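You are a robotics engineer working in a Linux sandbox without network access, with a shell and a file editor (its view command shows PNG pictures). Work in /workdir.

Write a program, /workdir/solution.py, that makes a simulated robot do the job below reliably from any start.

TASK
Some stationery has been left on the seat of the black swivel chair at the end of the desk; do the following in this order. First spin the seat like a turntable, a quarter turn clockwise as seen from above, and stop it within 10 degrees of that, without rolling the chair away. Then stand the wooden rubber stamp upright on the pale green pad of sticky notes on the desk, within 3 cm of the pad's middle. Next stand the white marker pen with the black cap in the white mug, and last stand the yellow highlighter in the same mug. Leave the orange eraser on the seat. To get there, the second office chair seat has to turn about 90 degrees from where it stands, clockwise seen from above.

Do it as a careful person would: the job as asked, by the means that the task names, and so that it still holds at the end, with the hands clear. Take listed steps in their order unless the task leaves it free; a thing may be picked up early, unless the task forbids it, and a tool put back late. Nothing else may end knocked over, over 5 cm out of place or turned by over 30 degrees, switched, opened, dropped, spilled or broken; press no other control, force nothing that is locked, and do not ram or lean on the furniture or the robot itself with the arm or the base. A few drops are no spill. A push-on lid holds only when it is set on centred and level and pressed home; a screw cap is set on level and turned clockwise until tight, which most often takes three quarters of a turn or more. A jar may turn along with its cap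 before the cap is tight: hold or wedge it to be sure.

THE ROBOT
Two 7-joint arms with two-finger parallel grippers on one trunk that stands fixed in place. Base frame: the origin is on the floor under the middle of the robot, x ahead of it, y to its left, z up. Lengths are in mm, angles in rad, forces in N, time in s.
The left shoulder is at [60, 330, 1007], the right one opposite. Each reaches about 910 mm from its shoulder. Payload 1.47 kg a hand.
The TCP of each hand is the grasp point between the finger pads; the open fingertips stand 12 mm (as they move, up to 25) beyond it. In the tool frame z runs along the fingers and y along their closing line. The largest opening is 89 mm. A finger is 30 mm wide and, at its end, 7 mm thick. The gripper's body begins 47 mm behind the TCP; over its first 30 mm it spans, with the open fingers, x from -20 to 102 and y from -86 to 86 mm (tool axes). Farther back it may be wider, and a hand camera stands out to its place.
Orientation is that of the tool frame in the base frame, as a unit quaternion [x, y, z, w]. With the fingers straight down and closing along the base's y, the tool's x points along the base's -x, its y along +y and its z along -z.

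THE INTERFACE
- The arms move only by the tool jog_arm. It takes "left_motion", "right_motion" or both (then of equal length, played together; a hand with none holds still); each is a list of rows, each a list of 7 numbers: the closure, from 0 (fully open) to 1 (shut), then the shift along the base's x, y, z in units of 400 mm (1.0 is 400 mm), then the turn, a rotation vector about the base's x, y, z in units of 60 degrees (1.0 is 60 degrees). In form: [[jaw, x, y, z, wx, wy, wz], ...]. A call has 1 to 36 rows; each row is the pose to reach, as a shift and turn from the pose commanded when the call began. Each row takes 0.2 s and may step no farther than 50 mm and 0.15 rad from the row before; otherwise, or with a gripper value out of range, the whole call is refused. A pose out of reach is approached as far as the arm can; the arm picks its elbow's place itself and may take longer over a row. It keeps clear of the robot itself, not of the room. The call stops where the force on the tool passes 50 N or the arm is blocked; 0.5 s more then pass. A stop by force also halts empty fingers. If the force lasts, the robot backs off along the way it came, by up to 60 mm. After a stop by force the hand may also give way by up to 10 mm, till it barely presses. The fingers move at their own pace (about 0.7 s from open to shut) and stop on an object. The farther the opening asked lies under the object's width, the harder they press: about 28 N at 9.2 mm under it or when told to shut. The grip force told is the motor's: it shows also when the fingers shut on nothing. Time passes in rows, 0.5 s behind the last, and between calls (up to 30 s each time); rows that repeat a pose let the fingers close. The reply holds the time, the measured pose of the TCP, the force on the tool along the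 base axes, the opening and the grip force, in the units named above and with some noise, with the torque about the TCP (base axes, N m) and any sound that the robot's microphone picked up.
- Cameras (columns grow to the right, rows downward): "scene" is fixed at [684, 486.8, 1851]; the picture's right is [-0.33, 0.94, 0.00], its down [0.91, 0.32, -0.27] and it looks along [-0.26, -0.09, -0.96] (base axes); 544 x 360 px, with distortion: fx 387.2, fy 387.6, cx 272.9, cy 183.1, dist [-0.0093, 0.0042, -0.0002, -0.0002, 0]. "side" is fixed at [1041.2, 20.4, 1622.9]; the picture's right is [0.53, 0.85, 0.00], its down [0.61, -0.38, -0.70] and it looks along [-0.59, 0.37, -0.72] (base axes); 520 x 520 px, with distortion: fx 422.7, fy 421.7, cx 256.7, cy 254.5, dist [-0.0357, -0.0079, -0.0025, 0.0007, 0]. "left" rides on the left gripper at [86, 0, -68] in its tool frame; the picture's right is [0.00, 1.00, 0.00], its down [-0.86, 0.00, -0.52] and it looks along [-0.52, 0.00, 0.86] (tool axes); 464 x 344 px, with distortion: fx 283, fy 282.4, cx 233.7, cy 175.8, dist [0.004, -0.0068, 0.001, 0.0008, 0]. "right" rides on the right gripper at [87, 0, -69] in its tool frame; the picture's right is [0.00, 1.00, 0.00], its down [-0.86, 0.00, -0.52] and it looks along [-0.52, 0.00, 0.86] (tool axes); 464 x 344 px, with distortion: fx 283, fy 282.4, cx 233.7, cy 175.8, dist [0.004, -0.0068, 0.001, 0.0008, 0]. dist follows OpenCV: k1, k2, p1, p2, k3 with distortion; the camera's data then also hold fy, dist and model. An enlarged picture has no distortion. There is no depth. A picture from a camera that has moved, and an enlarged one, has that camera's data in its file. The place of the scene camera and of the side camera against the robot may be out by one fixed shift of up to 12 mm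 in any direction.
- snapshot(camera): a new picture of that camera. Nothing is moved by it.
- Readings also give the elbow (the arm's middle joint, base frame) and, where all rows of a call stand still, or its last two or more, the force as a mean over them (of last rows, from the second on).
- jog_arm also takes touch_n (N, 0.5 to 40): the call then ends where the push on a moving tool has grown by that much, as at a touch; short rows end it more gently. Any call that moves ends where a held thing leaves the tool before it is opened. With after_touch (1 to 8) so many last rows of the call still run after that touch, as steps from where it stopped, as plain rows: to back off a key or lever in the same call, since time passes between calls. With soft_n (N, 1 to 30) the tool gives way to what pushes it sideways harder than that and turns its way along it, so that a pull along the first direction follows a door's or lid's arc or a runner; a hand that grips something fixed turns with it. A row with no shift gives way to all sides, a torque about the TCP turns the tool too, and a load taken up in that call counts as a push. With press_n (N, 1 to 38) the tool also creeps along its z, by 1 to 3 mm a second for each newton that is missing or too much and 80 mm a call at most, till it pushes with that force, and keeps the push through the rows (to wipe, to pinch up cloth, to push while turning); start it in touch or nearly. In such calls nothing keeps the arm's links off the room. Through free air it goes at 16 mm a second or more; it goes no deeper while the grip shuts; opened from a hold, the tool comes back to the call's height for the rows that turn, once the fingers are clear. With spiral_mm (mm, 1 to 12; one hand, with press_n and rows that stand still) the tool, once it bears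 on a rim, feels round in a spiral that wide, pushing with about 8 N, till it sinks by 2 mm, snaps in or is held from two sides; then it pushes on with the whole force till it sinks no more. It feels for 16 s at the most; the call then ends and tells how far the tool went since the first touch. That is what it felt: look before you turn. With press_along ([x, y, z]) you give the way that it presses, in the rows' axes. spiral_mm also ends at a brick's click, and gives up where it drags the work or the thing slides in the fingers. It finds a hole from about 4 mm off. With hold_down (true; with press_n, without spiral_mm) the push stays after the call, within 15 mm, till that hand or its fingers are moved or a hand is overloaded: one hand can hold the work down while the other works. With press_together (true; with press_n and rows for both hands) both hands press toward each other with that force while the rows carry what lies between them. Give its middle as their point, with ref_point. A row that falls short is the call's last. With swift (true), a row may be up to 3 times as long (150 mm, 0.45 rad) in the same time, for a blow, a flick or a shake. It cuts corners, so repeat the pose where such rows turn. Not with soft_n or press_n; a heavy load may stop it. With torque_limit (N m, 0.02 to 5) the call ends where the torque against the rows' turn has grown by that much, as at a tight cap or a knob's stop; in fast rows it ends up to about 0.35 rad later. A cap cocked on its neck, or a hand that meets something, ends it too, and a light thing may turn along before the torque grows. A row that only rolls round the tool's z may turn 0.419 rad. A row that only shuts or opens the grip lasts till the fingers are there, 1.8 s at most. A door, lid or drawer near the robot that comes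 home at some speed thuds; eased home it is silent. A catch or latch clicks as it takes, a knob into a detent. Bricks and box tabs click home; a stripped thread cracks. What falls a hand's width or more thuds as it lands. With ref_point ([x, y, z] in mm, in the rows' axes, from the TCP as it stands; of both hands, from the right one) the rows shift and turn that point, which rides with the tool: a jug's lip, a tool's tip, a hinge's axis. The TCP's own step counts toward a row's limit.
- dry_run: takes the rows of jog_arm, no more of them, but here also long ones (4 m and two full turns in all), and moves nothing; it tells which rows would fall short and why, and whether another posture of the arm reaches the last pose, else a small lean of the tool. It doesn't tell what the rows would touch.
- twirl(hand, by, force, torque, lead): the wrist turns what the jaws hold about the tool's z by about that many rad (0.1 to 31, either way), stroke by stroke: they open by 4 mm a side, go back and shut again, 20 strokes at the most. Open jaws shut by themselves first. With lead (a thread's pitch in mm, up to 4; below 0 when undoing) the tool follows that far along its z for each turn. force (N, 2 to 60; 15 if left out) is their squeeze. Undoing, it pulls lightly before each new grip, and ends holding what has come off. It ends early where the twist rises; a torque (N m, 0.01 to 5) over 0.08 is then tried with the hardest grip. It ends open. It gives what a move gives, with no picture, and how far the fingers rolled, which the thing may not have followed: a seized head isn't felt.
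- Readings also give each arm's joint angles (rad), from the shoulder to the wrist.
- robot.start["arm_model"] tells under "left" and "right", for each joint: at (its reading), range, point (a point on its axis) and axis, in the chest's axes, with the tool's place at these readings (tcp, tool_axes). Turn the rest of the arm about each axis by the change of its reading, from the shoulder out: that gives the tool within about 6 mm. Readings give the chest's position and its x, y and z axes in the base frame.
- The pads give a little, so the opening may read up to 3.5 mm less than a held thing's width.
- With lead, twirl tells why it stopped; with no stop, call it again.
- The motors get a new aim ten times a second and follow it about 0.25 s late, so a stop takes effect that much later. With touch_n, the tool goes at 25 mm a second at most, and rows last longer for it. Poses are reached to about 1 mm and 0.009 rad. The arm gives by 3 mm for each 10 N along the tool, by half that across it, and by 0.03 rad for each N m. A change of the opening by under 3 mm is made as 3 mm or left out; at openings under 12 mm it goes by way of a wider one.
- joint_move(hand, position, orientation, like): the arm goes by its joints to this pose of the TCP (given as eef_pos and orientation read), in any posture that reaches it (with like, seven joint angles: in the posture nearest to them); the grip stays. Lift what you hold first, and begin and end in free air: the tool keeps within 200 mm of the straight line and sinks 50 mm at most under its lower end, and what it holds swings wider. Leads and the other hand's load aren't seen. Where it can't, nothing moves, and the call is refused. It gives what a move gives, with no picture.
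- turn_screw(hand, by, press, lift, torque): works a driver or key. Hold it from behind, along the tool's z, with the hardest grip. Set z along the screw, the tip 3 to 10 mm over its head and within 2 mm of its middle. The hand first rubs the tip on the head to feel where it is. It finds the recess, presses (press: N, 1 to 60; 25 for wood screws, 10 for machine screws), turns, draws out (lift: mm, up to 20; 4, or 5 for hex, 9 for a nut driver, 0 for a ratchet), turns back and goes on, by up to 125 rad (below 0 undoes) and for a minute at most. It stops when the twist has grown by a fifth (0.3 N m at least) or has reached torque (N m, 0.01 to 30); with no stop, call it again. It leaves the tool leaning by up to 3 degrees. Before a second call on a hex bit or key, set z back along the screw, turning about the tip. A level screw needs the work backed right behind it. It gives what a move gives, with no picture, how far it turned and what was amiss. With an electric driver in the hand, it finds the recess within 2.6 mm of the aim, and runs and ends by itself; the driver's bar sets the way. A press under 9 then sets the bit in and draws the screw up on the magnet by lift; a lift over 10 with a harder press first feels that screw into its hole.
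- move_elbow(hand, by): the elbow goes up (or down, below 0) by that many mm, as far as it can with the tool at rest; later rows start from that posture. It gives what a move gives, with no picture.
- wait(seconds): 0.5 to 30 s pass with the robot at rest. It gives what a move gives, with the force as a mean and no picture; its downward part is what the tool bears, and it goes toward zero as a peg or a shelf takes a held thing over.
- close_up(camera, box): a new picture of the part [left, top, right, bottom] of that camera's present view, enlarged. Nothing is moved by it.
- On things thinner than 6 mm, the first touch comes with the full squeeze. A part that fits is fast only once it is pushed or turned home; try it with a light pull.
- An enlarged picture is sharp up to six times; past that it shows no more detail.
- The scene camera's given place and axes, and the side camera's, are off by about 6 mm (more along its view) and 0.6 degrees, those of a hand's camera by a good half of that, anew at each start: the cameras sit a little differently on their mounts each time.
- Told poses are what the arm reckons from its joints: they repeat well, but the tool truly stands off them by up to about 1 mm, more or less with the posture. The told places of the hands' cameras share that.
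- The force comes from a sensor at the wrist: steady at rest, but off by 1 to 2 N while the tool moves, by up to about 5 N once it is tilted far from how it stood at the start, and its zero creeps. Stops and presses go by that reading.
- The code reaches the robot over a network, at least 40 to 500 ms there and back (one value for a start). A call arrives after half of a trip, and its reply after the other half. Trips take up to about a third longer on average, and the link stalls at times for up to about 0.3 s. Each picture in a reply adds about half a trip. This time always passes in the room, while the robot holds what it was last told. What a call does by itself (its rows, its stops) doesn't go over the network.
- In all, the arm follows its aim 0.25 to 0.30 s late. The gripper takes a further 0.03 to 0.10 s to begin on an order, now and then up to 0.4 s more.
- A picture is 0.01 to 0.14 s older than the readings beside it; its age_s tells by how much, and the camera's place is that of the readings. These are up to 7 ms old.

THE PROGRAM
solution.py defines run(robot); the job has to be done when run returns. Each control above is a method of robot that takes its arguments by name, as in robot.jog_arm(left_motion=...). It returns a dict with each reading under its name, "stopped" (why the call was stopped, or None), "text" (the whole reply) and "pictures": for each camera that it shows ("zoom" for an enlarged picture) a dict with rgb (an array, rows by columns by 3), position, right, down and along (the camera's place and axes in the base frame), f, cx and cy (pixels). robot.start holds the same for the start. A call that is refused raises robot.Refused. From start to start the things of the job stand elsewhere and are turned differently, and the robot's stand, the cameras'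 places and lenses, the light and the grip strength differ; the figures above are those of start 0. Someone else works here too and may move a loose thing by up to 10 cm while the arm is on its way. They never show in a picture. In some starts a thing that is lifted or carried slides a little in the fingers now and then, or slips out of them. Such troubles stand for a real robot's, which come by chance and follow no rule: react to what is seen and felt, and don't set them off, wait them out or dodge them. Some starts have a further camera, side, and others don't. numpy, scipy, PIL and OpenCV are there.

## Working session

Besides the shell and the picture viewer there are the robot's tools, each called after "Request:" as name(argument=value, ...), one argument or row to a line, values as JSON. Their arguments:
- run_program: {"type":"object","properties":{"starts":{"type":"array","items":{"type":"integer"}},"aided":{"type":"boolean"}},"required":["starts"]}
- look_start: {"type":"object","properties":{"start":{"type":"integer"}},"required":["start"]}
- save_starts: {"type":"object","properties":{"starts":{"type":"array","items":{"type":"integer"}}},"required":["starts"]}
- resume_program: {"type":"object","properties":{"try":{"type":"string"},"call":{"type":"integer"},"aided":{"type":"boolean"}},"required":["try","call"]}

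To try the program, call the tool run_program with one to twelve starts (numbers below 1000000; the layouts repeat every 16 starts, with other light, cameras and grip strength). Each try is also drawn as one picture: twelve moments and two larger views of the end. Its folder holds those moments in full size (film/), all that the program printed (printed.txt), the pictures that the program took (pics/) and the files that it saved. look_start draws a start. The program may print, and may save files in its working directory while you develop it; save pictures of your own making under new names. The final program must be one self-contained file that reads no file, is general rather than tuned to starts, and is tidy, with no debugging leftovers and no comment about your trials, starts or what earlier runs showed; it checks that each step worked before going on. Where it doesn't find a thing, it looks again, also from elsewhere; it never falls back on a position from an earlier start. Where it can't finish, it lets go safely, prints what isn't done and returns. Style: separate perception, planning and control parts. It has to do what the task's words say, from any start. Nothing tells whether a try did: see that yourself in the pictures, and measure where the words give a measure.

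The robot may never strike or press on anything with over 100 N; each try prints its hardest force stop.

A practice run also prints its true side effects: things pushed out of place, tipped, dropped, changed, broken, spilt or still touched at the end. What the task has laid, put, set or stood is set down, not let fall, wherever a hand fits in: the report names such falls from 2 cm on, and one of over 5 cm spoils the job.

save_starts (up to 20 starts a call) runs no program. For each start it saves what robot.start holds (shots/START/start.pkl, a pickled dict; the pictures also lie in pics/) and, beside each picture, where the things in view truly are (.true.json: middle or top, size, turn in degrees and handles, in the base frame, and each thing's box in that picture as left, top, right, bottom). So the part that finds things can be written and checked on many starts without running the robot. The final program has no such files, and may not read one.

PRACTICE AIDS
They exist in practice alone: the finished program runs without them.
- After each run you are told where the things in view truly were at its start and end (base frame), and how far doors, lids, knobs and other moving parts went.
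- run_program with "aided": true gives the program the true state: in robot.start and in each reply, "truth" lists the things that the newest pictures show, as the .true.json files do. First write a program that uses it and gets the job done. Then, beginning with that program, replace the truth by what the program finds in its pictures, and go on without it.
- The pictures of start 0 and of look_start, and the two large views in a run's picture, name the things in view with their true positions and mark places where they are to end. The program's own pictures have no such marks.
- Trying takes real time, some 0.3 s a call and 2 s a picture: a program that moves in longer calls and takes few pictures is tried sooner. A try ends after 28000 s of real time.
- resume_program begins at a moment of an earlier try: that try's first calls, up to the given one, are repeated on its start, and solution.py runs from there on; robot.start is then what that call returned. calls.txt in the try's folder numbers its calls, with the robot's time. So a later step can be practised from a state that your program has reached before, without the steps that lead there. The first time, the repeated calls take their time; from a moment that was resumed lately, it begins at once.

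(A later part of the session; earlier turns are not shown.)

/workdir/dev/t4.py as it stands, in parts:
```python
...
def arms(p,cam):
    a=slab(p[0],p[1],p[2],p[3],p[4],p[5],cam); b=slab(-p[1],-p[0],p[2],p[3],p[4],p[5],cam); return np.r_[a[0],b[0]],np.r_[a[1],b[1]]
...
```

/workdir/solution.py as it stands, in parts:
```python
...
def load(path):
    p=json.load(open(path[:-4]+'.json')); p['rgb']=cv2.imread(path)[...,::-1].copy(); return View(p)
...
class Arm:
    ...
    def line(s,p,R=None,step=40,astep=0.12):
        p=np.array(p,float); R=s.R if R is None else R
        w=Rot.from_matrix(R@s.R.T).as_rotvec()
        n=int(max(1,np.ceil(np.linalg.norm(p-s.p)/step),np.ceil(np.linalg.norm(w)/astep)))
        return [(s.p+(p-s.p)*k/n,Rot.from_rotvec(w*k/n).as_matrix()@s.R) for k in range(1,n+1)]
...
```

```bash
mkdir -p /workdir/src; cd /workdir/src; cat > a_common.py <<'E'
"""Spin the chair's seat a quarter turn, then move the stamp to the pad and the pens to the mug.

Parts: shapes and geometry, perception, planning, control, and the job itself.
Lengths are in mm, angles in rad, forces in N, all in the robot's base frame.
"""
import itertools
from dataclasses import dataclass, field

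import cv2
import numpy as np
from scipy.optimize import minimize
from scipy.spatial import cKDTree
from scipy.spatial.transform import Rotation

# ======================================================================================
# Shapes and geometry
# ======================================================================================

UP = np.array([0.0, 0.0, 1.0])
EAST, NORTH = np.array([1.0, 0.0, 0.0]), np.array([0.0, 1.0, 0.0])
DEG = np.pi / 180

# The chair in its own frame: origin on the floor under the swivel, y toward the backrest.
SEAT_TOP, SEAT_OUTLINE_Z = 466.0, 445.0
SEAT_HALF_WIDTH, SEAT_FRONT, SEAT_REAR = 230.0, -230.0, 203.0
ARMREST_IN, ARMREST_OUT, ARMREST_FRONT, ARMREST_REAR = 255.0, 307.0, -128.0, 96.0
ARMREST_TOP, ARMREST_UNDER = 667.0, 638.0
BACK_HALF_WIDTH, BACK_THICKNESS = 216.0, 58.0
BACK_FOOT, BACK_HEAD = np.array([0.0, 234.0, 560.0]), np.array([0.0, 268.0, 1010.0])

DESK_TOP = 750.0
PAD_SIDE, PAD_TOP = 76.0, DESK_TOP + 10.0
MUG_RADIUS, MUG_BORE, MUG_HANDLE_REACH = 39.0, 35.0, 78.0
MUG_FLOOR, MUG_RIM = DESK_TOP + 8.0, DESK_TOP + 95.0

STAMP, MARKER, HIGHLIGHTER = "rubber stamp", "marker pen", "highlighter"
LENGTH = {STAMP: 78.0, MARKER: 135.0, HIGHLIGHTER: 122.0}
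RADIUS = {STAMP: 16.0, MARKER: 9.0, HIGHLIGHTER: 8.5}
STAMP_BLOCK = np.array([62.0, 28.0, 20.0])
STAMP_KNOB_Z = LENGTH[STAMP] - RADIUS[STAMP]

FULL_OPENING = 89.0


class Trouble(Exception):
    """A step could not be carried out as planned."""


def unit(v):
    v = np.asarray(v, float)
    return v / np.maximum(np.linalg.norm(v, axis=-1, keepdims=True), 1e-9)


def turn(axis, angle):
    return Rotation.from_rotvec(unit(axis) * angle).as_matrix()


def heading(angle):
    return np.array([np.cos(angle), np.sin(angle), 0.0])


def azimuth(v):
    return float(np.arctan2(v[1], v[0]))


def wrap(angle):
    return (angle + np.pi) % (2 * np.pi) - np.pi


def at_height(p, z):
    return np.array([p[0], p[1], z], float)


def frame(z, x_hint):
    """Axes whose z is given and whose x lies as near x_hint as it can."""
    z = unit(z)
    x = unit(x_hint - np.dot(x_hint, z) * z)
    return np.column_stack([x, np.cross(z, x), z])


@dataclass
class Pose:
    p: np.ndarray
    R: np.ndarray = field(default_factory=lambda: np.eye(3))

    def __matmul__(self, other):
        return Pose(self.p + self.R @ other.p, self.R @ other.R)

    def inverse(self):
        return Pose(-self.R.T @ self.p, self.R.T)

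    def apply(self, points):
        return np.asarray(points, float) @ self.R.T + self.p

    def shifted(self, by):
        return Pose(self.p + by, self.R)

    def turned(self, axis, angle, about):
        R = turn(axis, angle)
        return Pose(about + R @ (self.p - about), R @ self.R)

    def angle_to(self, other):
        return float(Rotation.from_matrix(other.R @ self.R.T).magnitude())

    def toward(self, other, share):
        twist = Rotation.from_matrix(other.R @ self.R.T).as_rotvec()
        return Pose(self.p + share * (other.p - self.p),
                    Rotation.from_rotvec(share * twist).as_matrix() @ self.R)


def chair_pose(x, y, yaw):
    return Pose(np.array([x, y, 0.0]), turn(UP, yaw))


def yaw_of(pose):
    return azimuth(pose.R[:, 0])


@dataclass
class Thing:
    """A pen or the stamp. Its frame has the origin at its foot and z toward its cap or knob."""
    name: str
    pose: Pose
    support: float = SEAT_TOP

    @property
    def axis(self):
        return self.pose.R[:, 2]

    @property
    def middle(self):
        return self.pose.p + self.axis * LENGTH[self.name] / 2

    def balls(self):
        """Rows of x, y, z, radius that cover it."""
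        if self.name == STAMP:
            local = [[x, 0, 11, 15] for x in (-19, 0, 19)] + [[0, 0, 34, 11], [0, 0, STAMP_KNOB_Z, 16]]
        else:
            radius = RADIUS[self.name]
            local = [[0, 0, z, radius] for z in np.linspace(6, LENGTH[self.name] - 6, 12)]
        local = np.array(local, float)
        return np.column_stack([self.pose.apply(local[:, :3]), local[:, 3]])

E
cat > c_planning.py <<'E'

# ======================================================================================
# Planning
# ======================================================================================

CAMERA_IN_TOOL = Pose(np.array([86.0, 0.0, -68.0]), turn(NORTH, -31 * DEG))


def fingertip(opening):
    """How far the fingertips stand beyond the TCP; their linkage draws them back as they open."""
    return np.sqrt(55.0 ** 2 - (opening / 2 - 9) ** 2) - 29.8


def finger_balls(opening):
    half, tip = opening / 2, fingertip(opening)
    one = [[x, half + 3.5, tip - z, 4] for x in (-12, -4, 4, 12) for z in (4, 18, 34)]
    one += [[0, half + 8, tip - z, 8] for z in (15, 28, 42)]
    return np.array(one + [[x, -y, z, r] for x, y, z, r in one], float)


def hand_balls(opening):
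    half, tip = opening / 2, fingertip(opening)
    side = [[0, half + 17, tip - 55, 14], [0, half + 33, tip - 73, 16], [0, 32, -68, 25],
            [0, 22, -100, 34], [0, 17, -130, 39], [0, 42, -165, 15]]
    middle = [[0, 0, -68, 25], [0, 0, -165, 43], [0, 0, -205, 46], [0, 0, -245, 48], [-42, 0, -92, 20],
              [-42, 0, -110, 20], [92, 0, -83, 24], [66, 0, -107, 11], [50, 0, -117, 11]]
    return np.array(middle + side + [[x, -y, z, r] for x, y, z, r in side], float)


class Kinematics:
    """Forward and inverse kinematics of one arm, for many postures at a time."""

    def __init__(self, start, side):
        model = start["arm_model"][side]
        chest = Pose(np.array(start["chest position"], float), np.array(start["chest axes"], float).T)
        self.reference = np.array(model["at"])
        self.limits = np.array(model["range"])
        self.points = chest.apply(model["point"])
        self.axes = unit(np.array(model["axis"]) @ chest.R.T)
        self.tool = chest @ Pose(np.array(model["tcp"]),
                                 Rotation.from_matrix(np.array(model["tool_axes"]).T).as_matrix())
        self.shoulder = self.points[0]
        self.skews = np.array([np.cross(np.eye(3), axis) for axis in self.axes])

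    def forward(self, q):
        """TCP places, tool axes, joint points and joint axes."""
        change = np.atleast_2d(q) - self.reference
        count = len(change)
        R, shift = np.tile(np.eye(3), (count, 1, 1)), np.zeros((count, 3))
        points, axes = np.empty((count, 7, 3)), np.empty((count, 7, 3))
        for j, skew in enumerate(self.skews):
            points[:, j], axes[:, j] = R @ self.points[j] + shift, R @ self.axes[j]
            angle = change[:, j, None, None]
            R = R @ (np.eye(3) + np.sin(angle) * skew + (1 - np.cos(angle)) * (skew @ skew))
            shift = points[:, j] - R @ self.points[j]
        return R @ self.tool.p + shift, R @ self.tool.R, points, axes

    def pose(self, q):
        p, R, _, _ = self.forward(q)
        return Pose(p[0], R[0])

    def solve(self, p, R, q, steps, ease=0):
        """Damped least squares from q; the first `ease` steps also untwist the arm."""
        q = np.array(q, float)
        for step in range(steps + 1):
            p_now, R_now, points, axes = self.forward(q)
            D = R @ R_now.transpose(0, 2, 1)
            sine = np.stack([D[:, 2, 1] - D[:, 1, 2], D[:, 0, 2] - D[:, 2, 0], D[:, 1, 0] - D[:, 0, 1]], 1) / 2
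            angle = np.arctan2(np.linalg.norm(sine, axis=1), (np.trace(D, axis1=1, axis2=2) - 1) / 2)
            error = np.concatenate([(p - p_now) / 300, unit(sine) * angle[:, None]], 1)
            if step == steps:
                return q, np.abs(error).max(1) < 3e-3
            Jt = np.concatenate([np.cross(axes, p_now[:, None] - points) / 300, axes], 2)
            J = Jt.transpose(0, 2, 1)
            drift = -q * [0, 0, 0.06, 0, 0.06, 0, 0.03] * (step < ease)
            rest = error[..., None] - J @ drift[..., None]
            move = drift + (Jt @ np.linalg.solve(J @ Jt + 1e-3 * np.eye(6), rest))[..., 0]
            move *= np.minimum(1, 0.5 / (np.abs(move).max(1, keepdims=True) + 1e-9))
            q = np.clip(q + move, self.limits[:, 0] + 0.12, self.limits[:, 1] - 0.12)

    def postures(self, poses, also=None):
        """Several postures for each pose: (index of the pose, joint angles) of those that reach it."""
        p, R = np.array([pose.p for pose in poses]), np.array([pose.R for pose in poses])
        offset = p - 150 * R[:, :, 2] - self.shoulder
        swing = np.arctan2(offset[:, 1], offset[:, 0]) * self.axes[0, 2]
        seeds = []
        for twist, roll in itertools.product((0.0, -0.9, 0.9), (-1.6, 1.6)):
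            seed = np.tile([0, 0.4, twist, 1.7, 0, 1.0, roll], (len(poses), 1))
            seed[:, 0] = swing - 0.6 * twist
            seeds.append(seed)
        if also is not None:
            seeds.append(np.tile(also, (len(poses), 1)))
        index = np.tile(np.arange(len(poses)), len(seeds))
        q, reached = self.solve(p[index], R[index], np.concatenate(seeds), steps=30, ease=8)
        return index[reached], q[reached]

    def strain(self, q):
        """Cost of awkward postures: near a joint's end, at full stretch, twisted, elbow low."""
        q = np.atleast_2d(q)
        points = self.forward(q)[2]
        spare = np.minimum(q - self.limits[:, 0], self.limits[:, 1] - q)
        stretch = np.linalg.norm(points[:, 4] - self.shoulder, axis=1)
        return (6 * (np.maximum(0, 0.5 - spare) ** 2).sum(1) + (np.maximum(0, stretch - 615) / 25) ** 2
                + 0.12 * (q[:, 2] ** 2 + q[:, 4] ** 2) + np.maximum(0, self.shoulder[2] - points[:, 3, 2]) / 80)

    def balls(self, q, tool_balls):
        """Centres (postures, balls, 3) and radii of the given tool balls and then the arm's links."""
        p, R, points, axes = self.forward(q)
        elbow, wrist = points[:, 3], points[:, 4]
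        forearm = axes[:, 4] * np.sum((elbow - wrist) * axes[:, 4], 1, keepdims=True)
        links = [(wrist + share * forearm, radius) for share, radius in
                 ((0, 70), (0.18, 76), (0.38, 70), (0.58, 58), (0.78, 60), (0.97, 66))]
        links += [(elbow, 80), ((self.shoulder + 2 * points[:, 2]) / 3, 76)]
        centres = np.concatenate([tool_balls[:, :3] @ R.transpose(0, 2, 1) + p[:, None],
                                  np.stack([centre for centre, _ in links], 1)], 1)
        return centres, np.concatenate([tool_balls[:, 3], [radius for _, radius in links]])


class Obstacles:
    """Boxes (pose, half sizes), upright tubes (x, y, inner r, outer r, z0, z1) and balls."""

    def __init__(self, boxes=(), tubes=(), balls=()):
        self.boxes, self.tubes, self.balls = list(boxes), list(tubes), list(balls)

    def __add__(self, other):
        return Obstacles(self.boxes + other.boxes, self.tubes + other.tubes, self.balls + other.balls)

    def distance(self, points):
        best = np.full(points.shape[:-1], 1e4)
        for pose, half in self.boxes:
            best = np.minimum(best, self._signed(np.abs((points - pose.p) @ pose.R) - half))
        for x, y, inner, outer, low, high in self.tubes:
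            r = np.hypot(points[..., 0] - x, points[..., 1] - y)
            beyond = np.stack([np.maximum(inner - r if inner else -r - outer, r - outer),
                               np.maximum(low - points[..., 2], points[..., 2] - high)], -1)
            best = np.minimum(best, self._signed(beyond))
        for group in self.balls:
            if len(group):
                gap, nearest = cKDTree(group[:, :3]).query(points)
                best = np.minimum(best, gap - group[nearest, 3])
        return best

    @staticmethod
    def _signed(beyond):
        return np.linalg.norm(np.maximum(beyond, 0), axis=-1) + np.minimum(beyond.max(-1), 0)


def box(low, high, within=None):
    low, high = np.array(low, float), np.array(high, float)
    pose = Pose((low + high) / 2)
    return (within @ pose if within else pose), np.abs(high - low) / 2


def chair_obstacles(chair):
    boxes = [box([-SEAT_HALF_WIDTH, SEAT_FRONT, 0], [SEAT_HALF_WIDTH, SEAT_REAR, SEAT_TOP], chair),
             box([-40, SEAT_REAR, 380], [40, 300, 900], chair)]
    for sign in (-1, 1):
        boxes.append(box([sign * ARMREST_IN, ARMREST_FRONT, ARMREST_UNDER],
                         [sign * ARMREST_OUT, ARMREST_REAR, ARMREST_TOP], chair))
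        boxes.append(box([sign * 262, -20, 380], [sign * 298, 45, ARMREST_UNDER], chair))
    height = np.linalg.norm(BACK_HEAD - BACK_FOOT)
    boxes[1] = box([-40, 225, 380], [40, 300, 600], chair)
    boxes.append((chair @ Pose((BACK_FOOT + BACK_HEAD) / 2, frame(BACK_HEAD - BACK_FOOT, EAST)),
                  np.array([BACK_HALF_WIDTH, BACK_THICKNESS / 2, height / 2])))
    return Obstacles(boxes)


def mug_obstacles(mug):
    return Obstacles(tubes=[(mug[0], mug[1], MUG_BORE, MUG_RADIUS, DESK_TOP, MUG_RIM),
                            (mug[0], mug[1], MUG_RADIUS, MUG_HANDLE_REACH, DESK_TOP, MUG_RIM - 8)])


def trunk_obstacles(shoulders):
    """The robot's mounting plate, pedestal and mast, and the posts that the arms stand on."""
    plate = shoulders[0][2] - 267
    return Obstacles([box([-110, -460, plate - 60], [176, 460, plate])],
                     [(0, 0, 0, 110, 0, plate), (-60, 0, 0, 40, plate, 2000)]
                     + [(x, y, 0, 68, plate, z + 60) for x, y, z in shoulders])


class Planner:
    """Finds clear postures and paths for one arm among given obstacles."""
    OWN_LINKS = 3  # the balls nearest the shoulder, which may lie beside the arm's own post

    def __init__(self, kinematics, trunk):
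        self.kin, self.trunk = kinematics, trunk

    def clearance(self, q, tool_balls, obstacles):
        centres, radii = self.kin.balls(q, tool_balls)
        own = (self.trunk.distance(centres) - radii)[:, :-self.OWN_LINKS]
        return np.minimum((obstacles.distance(centres) - radii).min(1), own.min(1))

    def follow(self, q, lines, tool_balls, obstacles_at):
        """Track lines of poses (one per posture) as jog_arm would.

        Gives, per posture and step: joint angles, clearance (negative where out of reach) and strain.
        """
        track, gaps, strains = [], [], []
        for step in range(len(lines[0])):
            p, R = np.array([line[step].p for line in lines]), np.array([line[step].R for line in lines])
            q, reached = self.kin.solve(p, R, q, steps=5)
            track.append(q)
            gaps.append(np.where(reached, self.clearance(q, tool_balls, obstacles_at(step)), -1e3))
            strains.append(self.kin.strain(q))
        return np.stack(track, 1), np.stack(gaps, 1), np.stack(strains, 1)

    def travel_cost(self, q_from, q_to):
        return 0.12 * np.linalg.norm((q_to - q_from) * [1.5, 1.5, 1.2, 1, 0.8, 0.8, 0.5], axis=-1)

    def path(self, start, goal, tool_balls, obstacles, margin=30.0):
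        """Joint-space waypoints from start to goal, or None."""
        ends = self.clearance(np.array([start, goal]), tool_balls, obstacles)
        end_places = self.kin.forward(np.array([start, goal]))[0]

        def clear(a, b):
            a, b = np.broadcast_arrays(np.atleast_2d(a), np.atleast_2d(b))
            shares = np.linspace(0, 1, int(np.abs(b - a).max() / 0.07) + 3)[1:-1]
            alive = np.arange(len(a))
            for share in np.array_split(np.random.default_rng(0).permutation(shares), min(4, len(shares))):
                q = (a[alive, None] + share[:, None] * (b - a)[alive, None]).reshape(-1, 7)
                away = np.linalg.norm(self.kin.forward(q)[0][:, None] - end_places, axis=2)
                needed = np.minimum(margin, (ends - 3 + 0.15 * away).min(1))
                alive = alive[(self.clearance(q, tool_balls, obstacles) >= needed).reshape(len(alive), -1).all(1)]
                if not len(alive):
                    break
            return np.isin(np.arange(len(a)), alive)

        if clear(start, goal)[0]:
            return [goal]
        rng = np.random.default_rng(1)
        vias = start + rng.uniform(0, 1, (400, 1)) * (goal - start) + rng.normal(0, 0.6, (400, 7)) * rng.uniform(0.2, 1, (400, 1))
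        vias = np.clip(vias, self.kin.limits[:, 0] + 0.2, self.kin.limits[:, 1] - 0.2)
        vias = vias[self.clearance(vias, tool_balls, obstacles) > margin + 10]
        if not len(vias):
            return None
        out, home = self.travel_cost(start, vias), self.travel_cost(vias, goal)
        order = np.argsort(out + home)[:120]
        vias, out, home = vias[order], out[order], home[order]
        from_start, to_goal = clear(start, vias), clear(vias, goal)
        if (from_start & to_goal).any():
            return [vias[from_start & to_goal][0], goal]
        pairs = sorted(itertools.product(np.flatnonzero(from_start), np.flatnonzero(to_goal)),
                       key=lambda ij: out[ij[0]] + self.travel_cost(vias[ij[0]], vias[ij[1]]) + home[ij[1]])[:150]
        if pairs:
            first, second = np.array(pairs).T
            joined = np.flatnonzero(clear(vias[first], vias[second]))
            if len(joined):
                return [vias[first[joined[0]]], vias[second[joined[0]]], goal]
        return None

E
cat > d_control.py <<'E'

# ======================================================================================
# Control
# ======================================================================================

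class Arm:
    """One arm: its latest readings and its ways of moving."""
    ROW_TIME = 0.2

    def __init__(self, rig, side):
        self.rig, self.side = rig, side
        self.kin = Kinematics(rig.robot.start, side)
        self.closure = 0.0
        self.load = None  # the Thing in the fingers, with its pose in the tool frame
        self.read(rig.robot.start)

    def read(self, reply):
        def value(name):
            return reply[f"{self.side}_{name}"]

        self.pose = Pose(np.array(value("eef_pos"), float), Rotation.from_quat(value("orientation")).as_matrix())
        self.q = np.array(value("joint angles"), float)
        self.force = np.array(reply.get(f"{self.side}_mean force", value("force")), float)
        self.opening = float(value("opening"))

    def tool_balls(self, opening=None):
        opening = self.opening if opening is None else opening
        parts = [finger_balls(opening), hand_balls(opening)]
        return np.concatenate(parts + ([self.load.balls()] if self.load else []))

    def _rows(self, poses):
        return [[self.closure, *((pose.p - self.pose.p) / 400).tolist(),
                 *(Rotation.from_matrix(pose.R @ self.pose.R.T).as_rotvec() / (60 * DEG)).tolist()] for pose in poses]

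    def play(self, poses, **options):
        """Run through the poses, one a row. Gives the reason of a stop, or None."""
        for first in range(0, len(poses), 36):
            reply = self.rig.call("jog_arm", **{f"{self.side}_motion": self._rows(poses[first:first + 36])}, **options)
            if reply["stopped"]:
                return reply["stopped"]
        return None

    def can_reach(self, poses):
        reply = self.rig.robot.dry_run(**{f"{self.side}_motion": self._rows(poses)})
        return "short" not in reply["text"]

    def glide(self, goal, speed=150.0, **options):
        """Straight to the goal."""
        rows = int(np.ceil(max(np.linalg.norm(goal.p - self.pose.p) / (speed * self.ROW_TIME),
                               self.pose.angle_to(goal) / 0.1, 1)))
        return self.play([self.pose.toward(goal, k / rows) for k in range(1, rows + 1)], **options)

    def feel(self, goal, force):
        """Slowly toward the goal. True if something was touched on the way."""
        return self.glide(goal, speed=15.0, touch_n=force) is not None

    def set_jaws(self, opening):
        self.closure = float(np.clip(1 - opening / FULL_OPENING, 0, 1))
        self.play([self.pose])

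    def travel(self, waypoints):
        """Along a joint-space path, in steps short enough to keep to it."""
        for waypoint in waypoints:
            origin = self.q
            steps = int(np.ceil(np.max(np.abs(waypoint - origin) / [0.6, 0.6, 0.7, 0.8, 1.0, 1.0, 1.6])))
            for k in range(1, steps + 1):
                q = origin + (waypoint - origin) * k / steps
                pose = self.kin.pose(q)
                try:
                    reply = self.rig.call("joint_move", hand=self.side, position=pose.p.tolist(), like=q.tolist(),
                                          orientation=Rotation.from_matrix(pose.R).as_quat().tolist())
                except self.rig.robot.Refused as refusal:
                    return str(refusal)
                if reply["stopped"]:
                    return reply["stopped"]
        return None


class Rig:
    """The robot: both arms and the cameras."""

    def __init__(self, robot):
        self.robot = robot
        self.arms = [Arm(self, "left"), Arm(self, "right")]

    def call(self, name, **arguments):
        reply = getattr(self.robot, name)(**arguments)
        for arm in self.arms:
            arm.read(reply)
        return reply

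    def other(self, arm):
        return self.arms[1 - self.arms.index(arm)]

E
cat > /workdir/dev/x2.py <<'E'
np.set_printoptions(precision=2,suppress=True,linewidth=200)
def tr(robot):
    return {t['name']:t for t in robot.snapshot(camera='scene')['truth']}
def run(robot):
    rig=Rig(robot); L=rig.arms[0]
    T={t['name']:t for t in robot.start['truth']}
    c=T['second office chair seat']; chair=chair_pose(*c['pivot'][:2],0)
    pl=Planner(L.kin,trunk_obstacles([a.kin.shoulder for a in rig.arms]))
    cands=[];info=[]
    for y in (-90,-50,0,40,70):
      for tilt in (-30,-15,0,15,30):
        for flip in (1,-1):
            R=turn(EAST,tilt*DEG)@frame(-UP,flip*NORTH)
            cands.append(chair@Pose(np.array([-281,y,655.]),R)); info.append((y,tilt,flip))
    idx,q=L.kin.postures(cands)
    ang=np.linspace(0,-np.pi/2,10)
    lines=[[cands[i].turned(UP,a,chair.p) for a in ang] for i in idx]
    tb=L.tool_balls(75)
    Q,G,S=pl.follow(q,lines,tb,lambda k: chair_obstacles(chair.turned(UP,ang[k],chair.p)))
    cost=S.max(1)+np.where(G.min(1)>0,0,100)+np.maximum(0,9-G.min(1))/3
    for k in np.argsort(cost)[:6]: print(info[idx[k]],cost[k],G[k],Q[k,0],Q[k,-1])
    k=np.argmin(cost); g=cands[idx[k]]
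    hov=g.shifted(-g.R[:,2]*80)
    qh,ok=L.kin.solve(hov.p[None],hov.R[None],q[k][None],10)
    path=pl.path(L.q,qh[0],L.tool_balls(),chair_obstacles(chair)); print(path)
    print(L.travel(path),L.q,L.pose.p,hov.p)
    L.set_jaws(78)
    print(L.glide(g,60),L.q,L.pose.p,L.force)
    L.set_jaws(0); print('grip',L.opening,L.force)
    for a0 in range(0,90,15):
        poses=[g.turned(UP,-(a0+15*s)*DEG,chair.p) for s in np.linspace(0,1,11)[1:]]
        r=rig.call('jog_arm',left_motion=L._rows(poses))
        T=tr(robot); c=T['second office chair seat']
        print(a0+15,r['stopped'],L.pose.p-poses[-1].p,'f',(turn(UP,-(a0+15)*DEG).T@L.force),r['left_wrist_torque'],L.opening,c['now'],c['pivot'],L.q)
    L.set_jaws(78); L.glide(L.pose.shifted(-L.pose.R[:,2]*80),60)
    print(tr(robot)['second office chair seat']); robot.wait(seconds=10); print(tr(robot))
E
cd /workdir; cat src/a_common.py src/c_planning.py src/d_control.py dev/x2.py > solution.py; python3 - <<'E'
import pickle; d=pickle.load(open('/workdir/shots/0/start.pkl','rb')); print(d.keys())
E
```

```text
dict_keys(['stopped', 'text', 'time', 'left_eef_pos', 'left_orientation', 'left_force', 'left_wrist_torque', 'left_opening', 'left_grasp_force', 'left_joint angles', 'left_elbow', 'right_eef_pos', 'right_orientation', 'right_force', 'right_wrist_torque', 'right_opening', 'right_grasp_force', 'right_joint angles', 'right_elbow', 'chest position', 'chest axes', 'pictures', 'arm_model'])
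```

Request:
run_program(
  starts=[0,4,2],
  aided=true,
)

```text
start 0: the program ran to its end; ended at 43 s after 23 calls; force stops 0; side effects: none; picture: runs/005_start0/film.png
truly, at the start (base frame, mm): second office chair seat middle [500.0, 550.0, 591.0], turned to 90.0 degrees (shut 0.0, open 90.0); rubber stamp middle [663.0, 439.0, 505.0], turned -90.0 degrees; sticky notes middle [463.0, 28.0, 755.0], turned 25.0 degrees; marker pen middle [356.0, 414.0, 475.0], turned -136.0 degrees; mug middle [626.0, 23.0, 797.0], turned -27.0 degrees; highlighter middle [375.0, 262.0, 474.0], turned -118.0 degrees
truly, at the end (base frame, mm): second office chair seat middle [600.0, 451.0, 591.0], turned to 0.6 degrees (shut 0.0, open 90.0); rubber stamp middle [491.0, 287.0, 505.0], turned -179.0 degrees; sticky notes middle [463.0, 28.0, 755.0], turned 25.0 degrees; marker pen middle [463.0, 594.0, 475.0], turned 135.0 degrees; mug middle [626.0, 23.0, 797.0], turned -27.0 degrees; highlighter middle [311.0, 573.0, 474.0], turned 153.0 degrees; eraser middle [560.0, 451.0, 472.0], turned -179.0 degrees
truly, parts that move: second office chair seat turns from 0 (shut) to 90 (open) degrees: 90 at the start, 0.5 to 90.1 on the way, 0.6 at the end
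  2.87  0.34  0.5   0.34] [218.6 510.3 732. ] [219.   510.71 732.27]
None [-0.87  0.39  0.11  2.8   0.82  0.2  -0.02] [219.  490.4 655.6] [-0.2  0.3 -0.7]
grip 60.1 [ 1.54 -0.05  0.24]
15 None [1.27 0.13 0.5 ] f [ 2.02 -0.6   3.3 ] [-0.22, -0.22, 0.17] 60.1 75.1 [500.0, 450.0, 360.0] [-0.76  0.46 -0.13  2.59  0.47  0.38 -0.03]
30 None [ 0.35 -1.74 -0.4 ] f [ 3.04 -0.67  2.  ] [0.25, 0.45, 0.19] 59.5 60.4 [500.0, 450.0, 360.0] [-0.74  0.57 -0.18  2.34  0.29  0.52 -0.12]
45 None [ 0.41 -1.48 -0.2 ] f [ 8.7  -0.92  2.5 ] [0.57, 0.7, 0.01] 59.5 45.4 [500.0, 450.0, 360.0] [-0.7   0.7  -0.18  2.07  0.16  0.65 -0.21]
60 None [ 0.36 -1.55 -0.6 ] f [ 4.83 -0.83  3.6 ] [-0.99, -0.34, -0.09] 60.1 30.3 [500.0, 450.0, 360.0] [-0.68  0.84 -0.15  1.76  0.06  0.8  -0.33]
75 None [-0.71 -1.78 -0.9 ] f [9.95 0.03 0.6 ] [0.92, 0.3, 0.33] 59.5 15.5 [500.0, 450.0, 360.0] [-0.66  0.99 -0.11  1.46 -0.01  0.93 -0.45]
90 None [-0.8 -1.4 -1. ] f [11.2 -0.3  4.3] [-0.77, 0.2, 0.16] 59.5 0.5 [500.0, 450.0, 360.0] [-0.6   1.18 -0.08  1.1  -0.09  1.09 -0.58]
{'name': 'second office chair seat', 'centre': [600.0, 451.0, 591.0], 'handles': [[760.0, 453.0, 1009.0]], 'moves': 'turns', 'axis': [0.0, 0.0, 1.0], 'pivot': [500.0, 450.0, 360.0], 'now': 0.6, 'shut_open': [0.0, 90.0]}
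{'second office chair seat': {'name': 'second office chair seat', 'centre': [600.0, 451.0, 591.0], 'handles': [[760.0, 453.0, 1009.0]], 'moves': 'turns', 'axis': [0.0, 0.0, 1.0], 'pivot': [500.0, 450.0, 360.0], 'now': 0.6, 'shut_open': [0.0, 90.0]}, 'rubber stamp': {'name': 'rubber stamp', 'centre': [491.0, 287.0, 505.0], 'size': [62.0, 32.0, 78.0], 'yaw': -179.0, 'tilt': 0, 'foot_top_z': [466.0, 544.0], 'handles': [[491.0, 287.0, 527.0]]}, 'sticky notes': {'name': 'sticky notes', 'centre': [463.0, 28.0, 755.0], 'size': [76.0, 76.0, 10.0], 'yaw': 25.0, 'tilt': 0, 'foot_top_z': [750.0, 760.0]}, 'marker pen': {'name': 'marker pen', 'centre': [463.0, 594.0, 475.0], 'size': [135.0, 20.0, 18.0], 'yaw': 135.0, 'tilt': 0, 'foot_top_z': [466.0, 484.0]}, 'mug': {'name': 'mug', 'centre': [626.0, 23.0, 797.0], 'size': [116.0, 78.0, 95.0], 'yaw': -27.0, 'tilt': 0, 'foot_top_z': [750.0, 845.0], 'handles': [[674.0, -2.0, 805.0]]}, 'highlighter': {'name': 'highlighter', 'centre': [311.0, 573.0, 474.0], 'size': [122.0, 17.0, 17.0], 'yaw': 153.0, 'tilt': 0, 'foot_top_z': [466.0, 483.0]}, 'eraser': {'name': 'eraser', 'centre': [560.0, 451.0, 472.0], 'size': [62.0, 22.0, 12.0], 'yaw': -179.0, 'tilt': 0, 'foot_top_z': [466.0, 477.0]}}

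start 4: the program crashed; ended at 0 s after 0 calls; force stops 0; side effects: none; picture: runs/005_start4/film.png
truly, at the start (base frame, mm): second office chair seat middle [500.0, 500.0, 591.0], turned to 90.0 degrees (shut 0.0, open 90.0); rubber stamp middle [441.0, 278.0, 505.0], turned -90.0 degrees; sticky notes middle [364.0, -304.0, 755.0], turned 5.0 degrees; marker pen middle [618.0, 438.0, 475.0], turned -17.0 degrees; mug middle [602.0, -219.0, 797.0], turned 79.0 degrees; highlighter middle [524.0, 254.0, 474.0], turned 64.0 degrees
truly, at the end (base frame, mm): second office chair seat middle [500.0, 500.0, 591.0], turned to 90.0 degrees (shut 0.0, open 90.0); rubber stamp middle [441.0, 278.0, 505.0], turned -90.0 degrees; sticky notes middle [364.0, -304.0, 755.0], turned 5.0 degrees; marker pen middle [618.0, 438.0, 475.0], turned -17.0 degrees; mug middle [602.0, -219.0, 797.0], turned 79.0 degrees; highlighter middle [524.0, 254.0, 474.0], turned 64.0 degrees
truly, parts that move: second office chair seat turns from 0 (shut) to 90 (open) degrees: 90 at the start, 90 to 90 on the way, 90 at the end
(70, -15, 1) 2.411436868306893 [ 2.64 11.   11.   11.   11.   11.   11.   11.   11.   11.  ] [-0.41  0.4  -0.21  2.79  1.22  0.32 -0.27] [-0.39  1.18 -0.28  1.13  0.14  1.08 -0.61]
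(70, -15, 1) 2.4307651468588087 [ 2.64 11.   11.   11.   11.   11.   11.   11.   11.   11.  ] [-0.98  0.39  0.26  2.85  0.82  0.13  0.02] [-0.55  1.16 -0.01  1.13 -0.14  1.08 -0.47]
(70, -15, 1) 2.43321967356538 [ 2.64 11.   11.   11.   11.   11.   11.   11.   11.   11.  ] [-0.19  0.43 -0.4   2.78  1.31  0.4  -0.32] [-0.32  1.2  -0.4   1.12  0.28  1.1  -0.67]
(70, -15, 1) 2.455478426237086 [ 2.64 11.   11.   11.   11.   11.   11.   11.   11.   11.  ] [-1.1   0.39  0.33  2.87  0.64  0.1   0.15] [-0.59  1.16  0.05  1.13 -0.21  1.09 -0.44]
(70, -15, 1) 2.499052303334847 [ 2.64 11.   11.   11.   11.   11.   11.   11.   11.   11.  ] [-1.39  0.42  0.37  2.9  -0.23  0.07  0.78] [-0.83  1.23  0.48  1.1  -0.65  1.19 -0.26]
(70, -15, 1) 2.5061884658824 [ 2.64 11.   11.   11.   11.   11.   11.   11.   11.   11.  ] [-1.31  0.41  0.38  2.91  0.08  0.07  0.56] [-0.74  1.19  0.32  1.11 -0.48  1.14 -0.32]
None
Traceback (most recent call last):
  File "solution.py", line 513, in run
    print(L.travel(path),L.q,L.pose.p,hov.p)
          ~~~~~~~~^^^^^^
  File "solution.py", line 456, in travel
    for waypoint in waypoints:
                    ^^^^^^^^^
TypeError: 'NoneType' object is not iterable

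start 2: the program ran to its end; ended at 50 s after 23 calls; force stops 0; side effects: none; picture: runs/005_start2/film.png
truly, at the start (base frame, mm): second office chair seat middle [600.0, 350.0, 591.0], turned to 90.0 degrees (shut 0.0, open 90.0); rubber stamp middle [579.0, 221.0, 505.0], turned -90.0 degrees; sticky notes middle [475.0, -328.0, 755.0], turned 158.0 degrees; marker pen middle [484.0, 215.0, 475.0], turned -114.0 degrees; mug middle [727.0, -208.0, 797.0], turned -79.0 degrees; highlighter middle [742.0, 115.0, 474.0], turned 19.0 degrees
truly, at the end (base frame, mm): second office chair seat middle [700.0, 250.0, 591.0], turned to -0.1 degrees (shut 0.0, open 90.0); rubber stamp middle [571.0, 272.0, 505.0], turned 180.0 degrees; sticky notes middle [475.0, -328.0, 755.0], turned 158.0 degrees; marker pen middle [565.0, 367.0, 475.0], turned 156.0 degrees; mug middle [727.0, -208.0, 797.0], turned -79.0 degrees; highlighter middle [464.0, 109.0, 474.0], turned -71.0 degrees; eraser middle [660.0, 250.0, 472.0], turned 180.0 degrees
truly, parts that move: second office chair seat turns from 0 (shut) to 90 (open) degrees: 90 at the start, -0.1 to 90.1 on the way, -0.1 at the end
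3  1.58] [319.1 299.5 732.7] [319.   299.29 732.27]
None [ 0.89  0.54 -0.38  2.82  0.68 -0.07  1.44] [318.8 319.5 654.3] [-0.1 -0.1  0.2]
grip 59.7 [ 1.67 -0.24  1.87]
15 None [ 0.11 -1.44 -0.2 ] f [4.67 1.87 0.1 ] [0.51, 0.55, 0.67] 59.7 75.2 [600.0, 250.0, 360.0] [ 0.48  0.55 -0.33  2.83  0.4  -0.25  1.12]
30 None [ 0.05 -1.22 -0.8 ] f [ 2.05  0.26 -0.4 ] [-0.93, -0.89, -0.05] 59.7 60.2 [600.0, 250.0, 360.0] [ 0.15  0.58 -0.33  2.72  0.09 -0.29  0.85]
45 None [ 0.8  -0.19 -0.8 ] f [ 6.36 -1.41 -0.8 ] [-0.54, -0.32, 0.09] 59.7 45.0 [600.0, 250.0, 360.0] [-0.11  0.63 -0.26  2.51 -0.16 -0.22  0.63]
60 None [-0.22 -0.65  0.5 ] f [ 7.46 -1.88  0.1 ] [0.04, -0.21, -0.01] 60.0 30.1 [600.0, 250.0, 360.0] [-0.38  0.7  -0.07  2.26 -0.33 -0.07  0.43]
75 None [-0.09 -0.64  1.1 ] f [ 5.6  -0.36 -0.6 ] [1.13, 0.03, 0.69] 60.0 15.0 [600.0, 250.0, 360.0] [-0.56  0.82  0.13  1.97 -0.41  0.1   0.18]
90 None [-0.6 -0.8  0.7] f [ 4.8 -2.8  1.2] [-1.22, -0.05, -0.56] 60.0 0.1 [600.0, 250.0, 360.0] [-0.64  1.    0.32  1.64 -0.47  0.33 -0.07]
{'name': 'second office chair seat', 'centre': [700.0, 250.0, 591.0], 'handles': [[859.0, 250.0, 1009.0]], 'moves': 'turns', 'axis': [0.0, 0.0, 1.0], 'pivot': [600.0, 250.0, 360.0], 'now': -0.1, 'shut_open': [0.0, 90.0]}
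{'second office chair seat': {'name': 'second office chair seat', 'centre': [700.0, 250.0, 591.0], 'handles': [[859.0, 250.0, 1009.0]], 'moves': 'turns', 'axis': [0.0, 0.0, 1.0], 'pivot': [600.0, 250.0, 360.0], 'now': -0.1, 'shut_open': [0.0, 90.0]}, 'rubber stamp': {'name': 'rubber stamp', 'centre': [571.0, 272.0, 505.0], 'size': [62.0, 32.0, 78.0], 'yaw': 180.0, 'tilt': 0, 'foot_top_z': [466.0, 544.0], 'handles': [[571.0, 272.0, 527.0]]}, 'sticky notes': {'name': 'sticky notes', 'centre': [475.0, -328.0, 755.0], 'size': [76.0, 76.0, 10.0], 'yaw': 158.0, 'tilt': 0, 'foot_top_z': [750.0, 760.0]}, 'marker pen': {'name': 'marker pen', 'centre': [565.0, 367.0, 475.0], 'size': [135.0, 20.0, 18.0], 'yaw': 156.0, 'tilt': 0, 'foot_top_z': [466.0, 484.0]}, 'mug': {'name': 'mug', 'centre': [727.0, -208.0, 797.0], 'size': [116.0, 78.0, 95.0], 'yaw': -79.0, 'tilt': 0, 'foot_top_z': [750.0, 845.0], 'handles': [[738.0, -260.0, 805.0]]}, 'highlighter': {'name': 'highlighter', 'centre': [464.0, 109.0, 474.0], 'size': [122.0, 17.0, 17.0], 'yaw': -71.0, 'tilt': 0, 'foot_top_z': [466.0, 483.0]}, 'eraser': {'name': 'eraser', 'centre': [660.0, 250.0, 472.0], 'size': [62.0, 22.0, 12.0], 'yaw': 180.0, 'tilt': 0, 'foot_top_z': [466.0, 477.0]}}
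```

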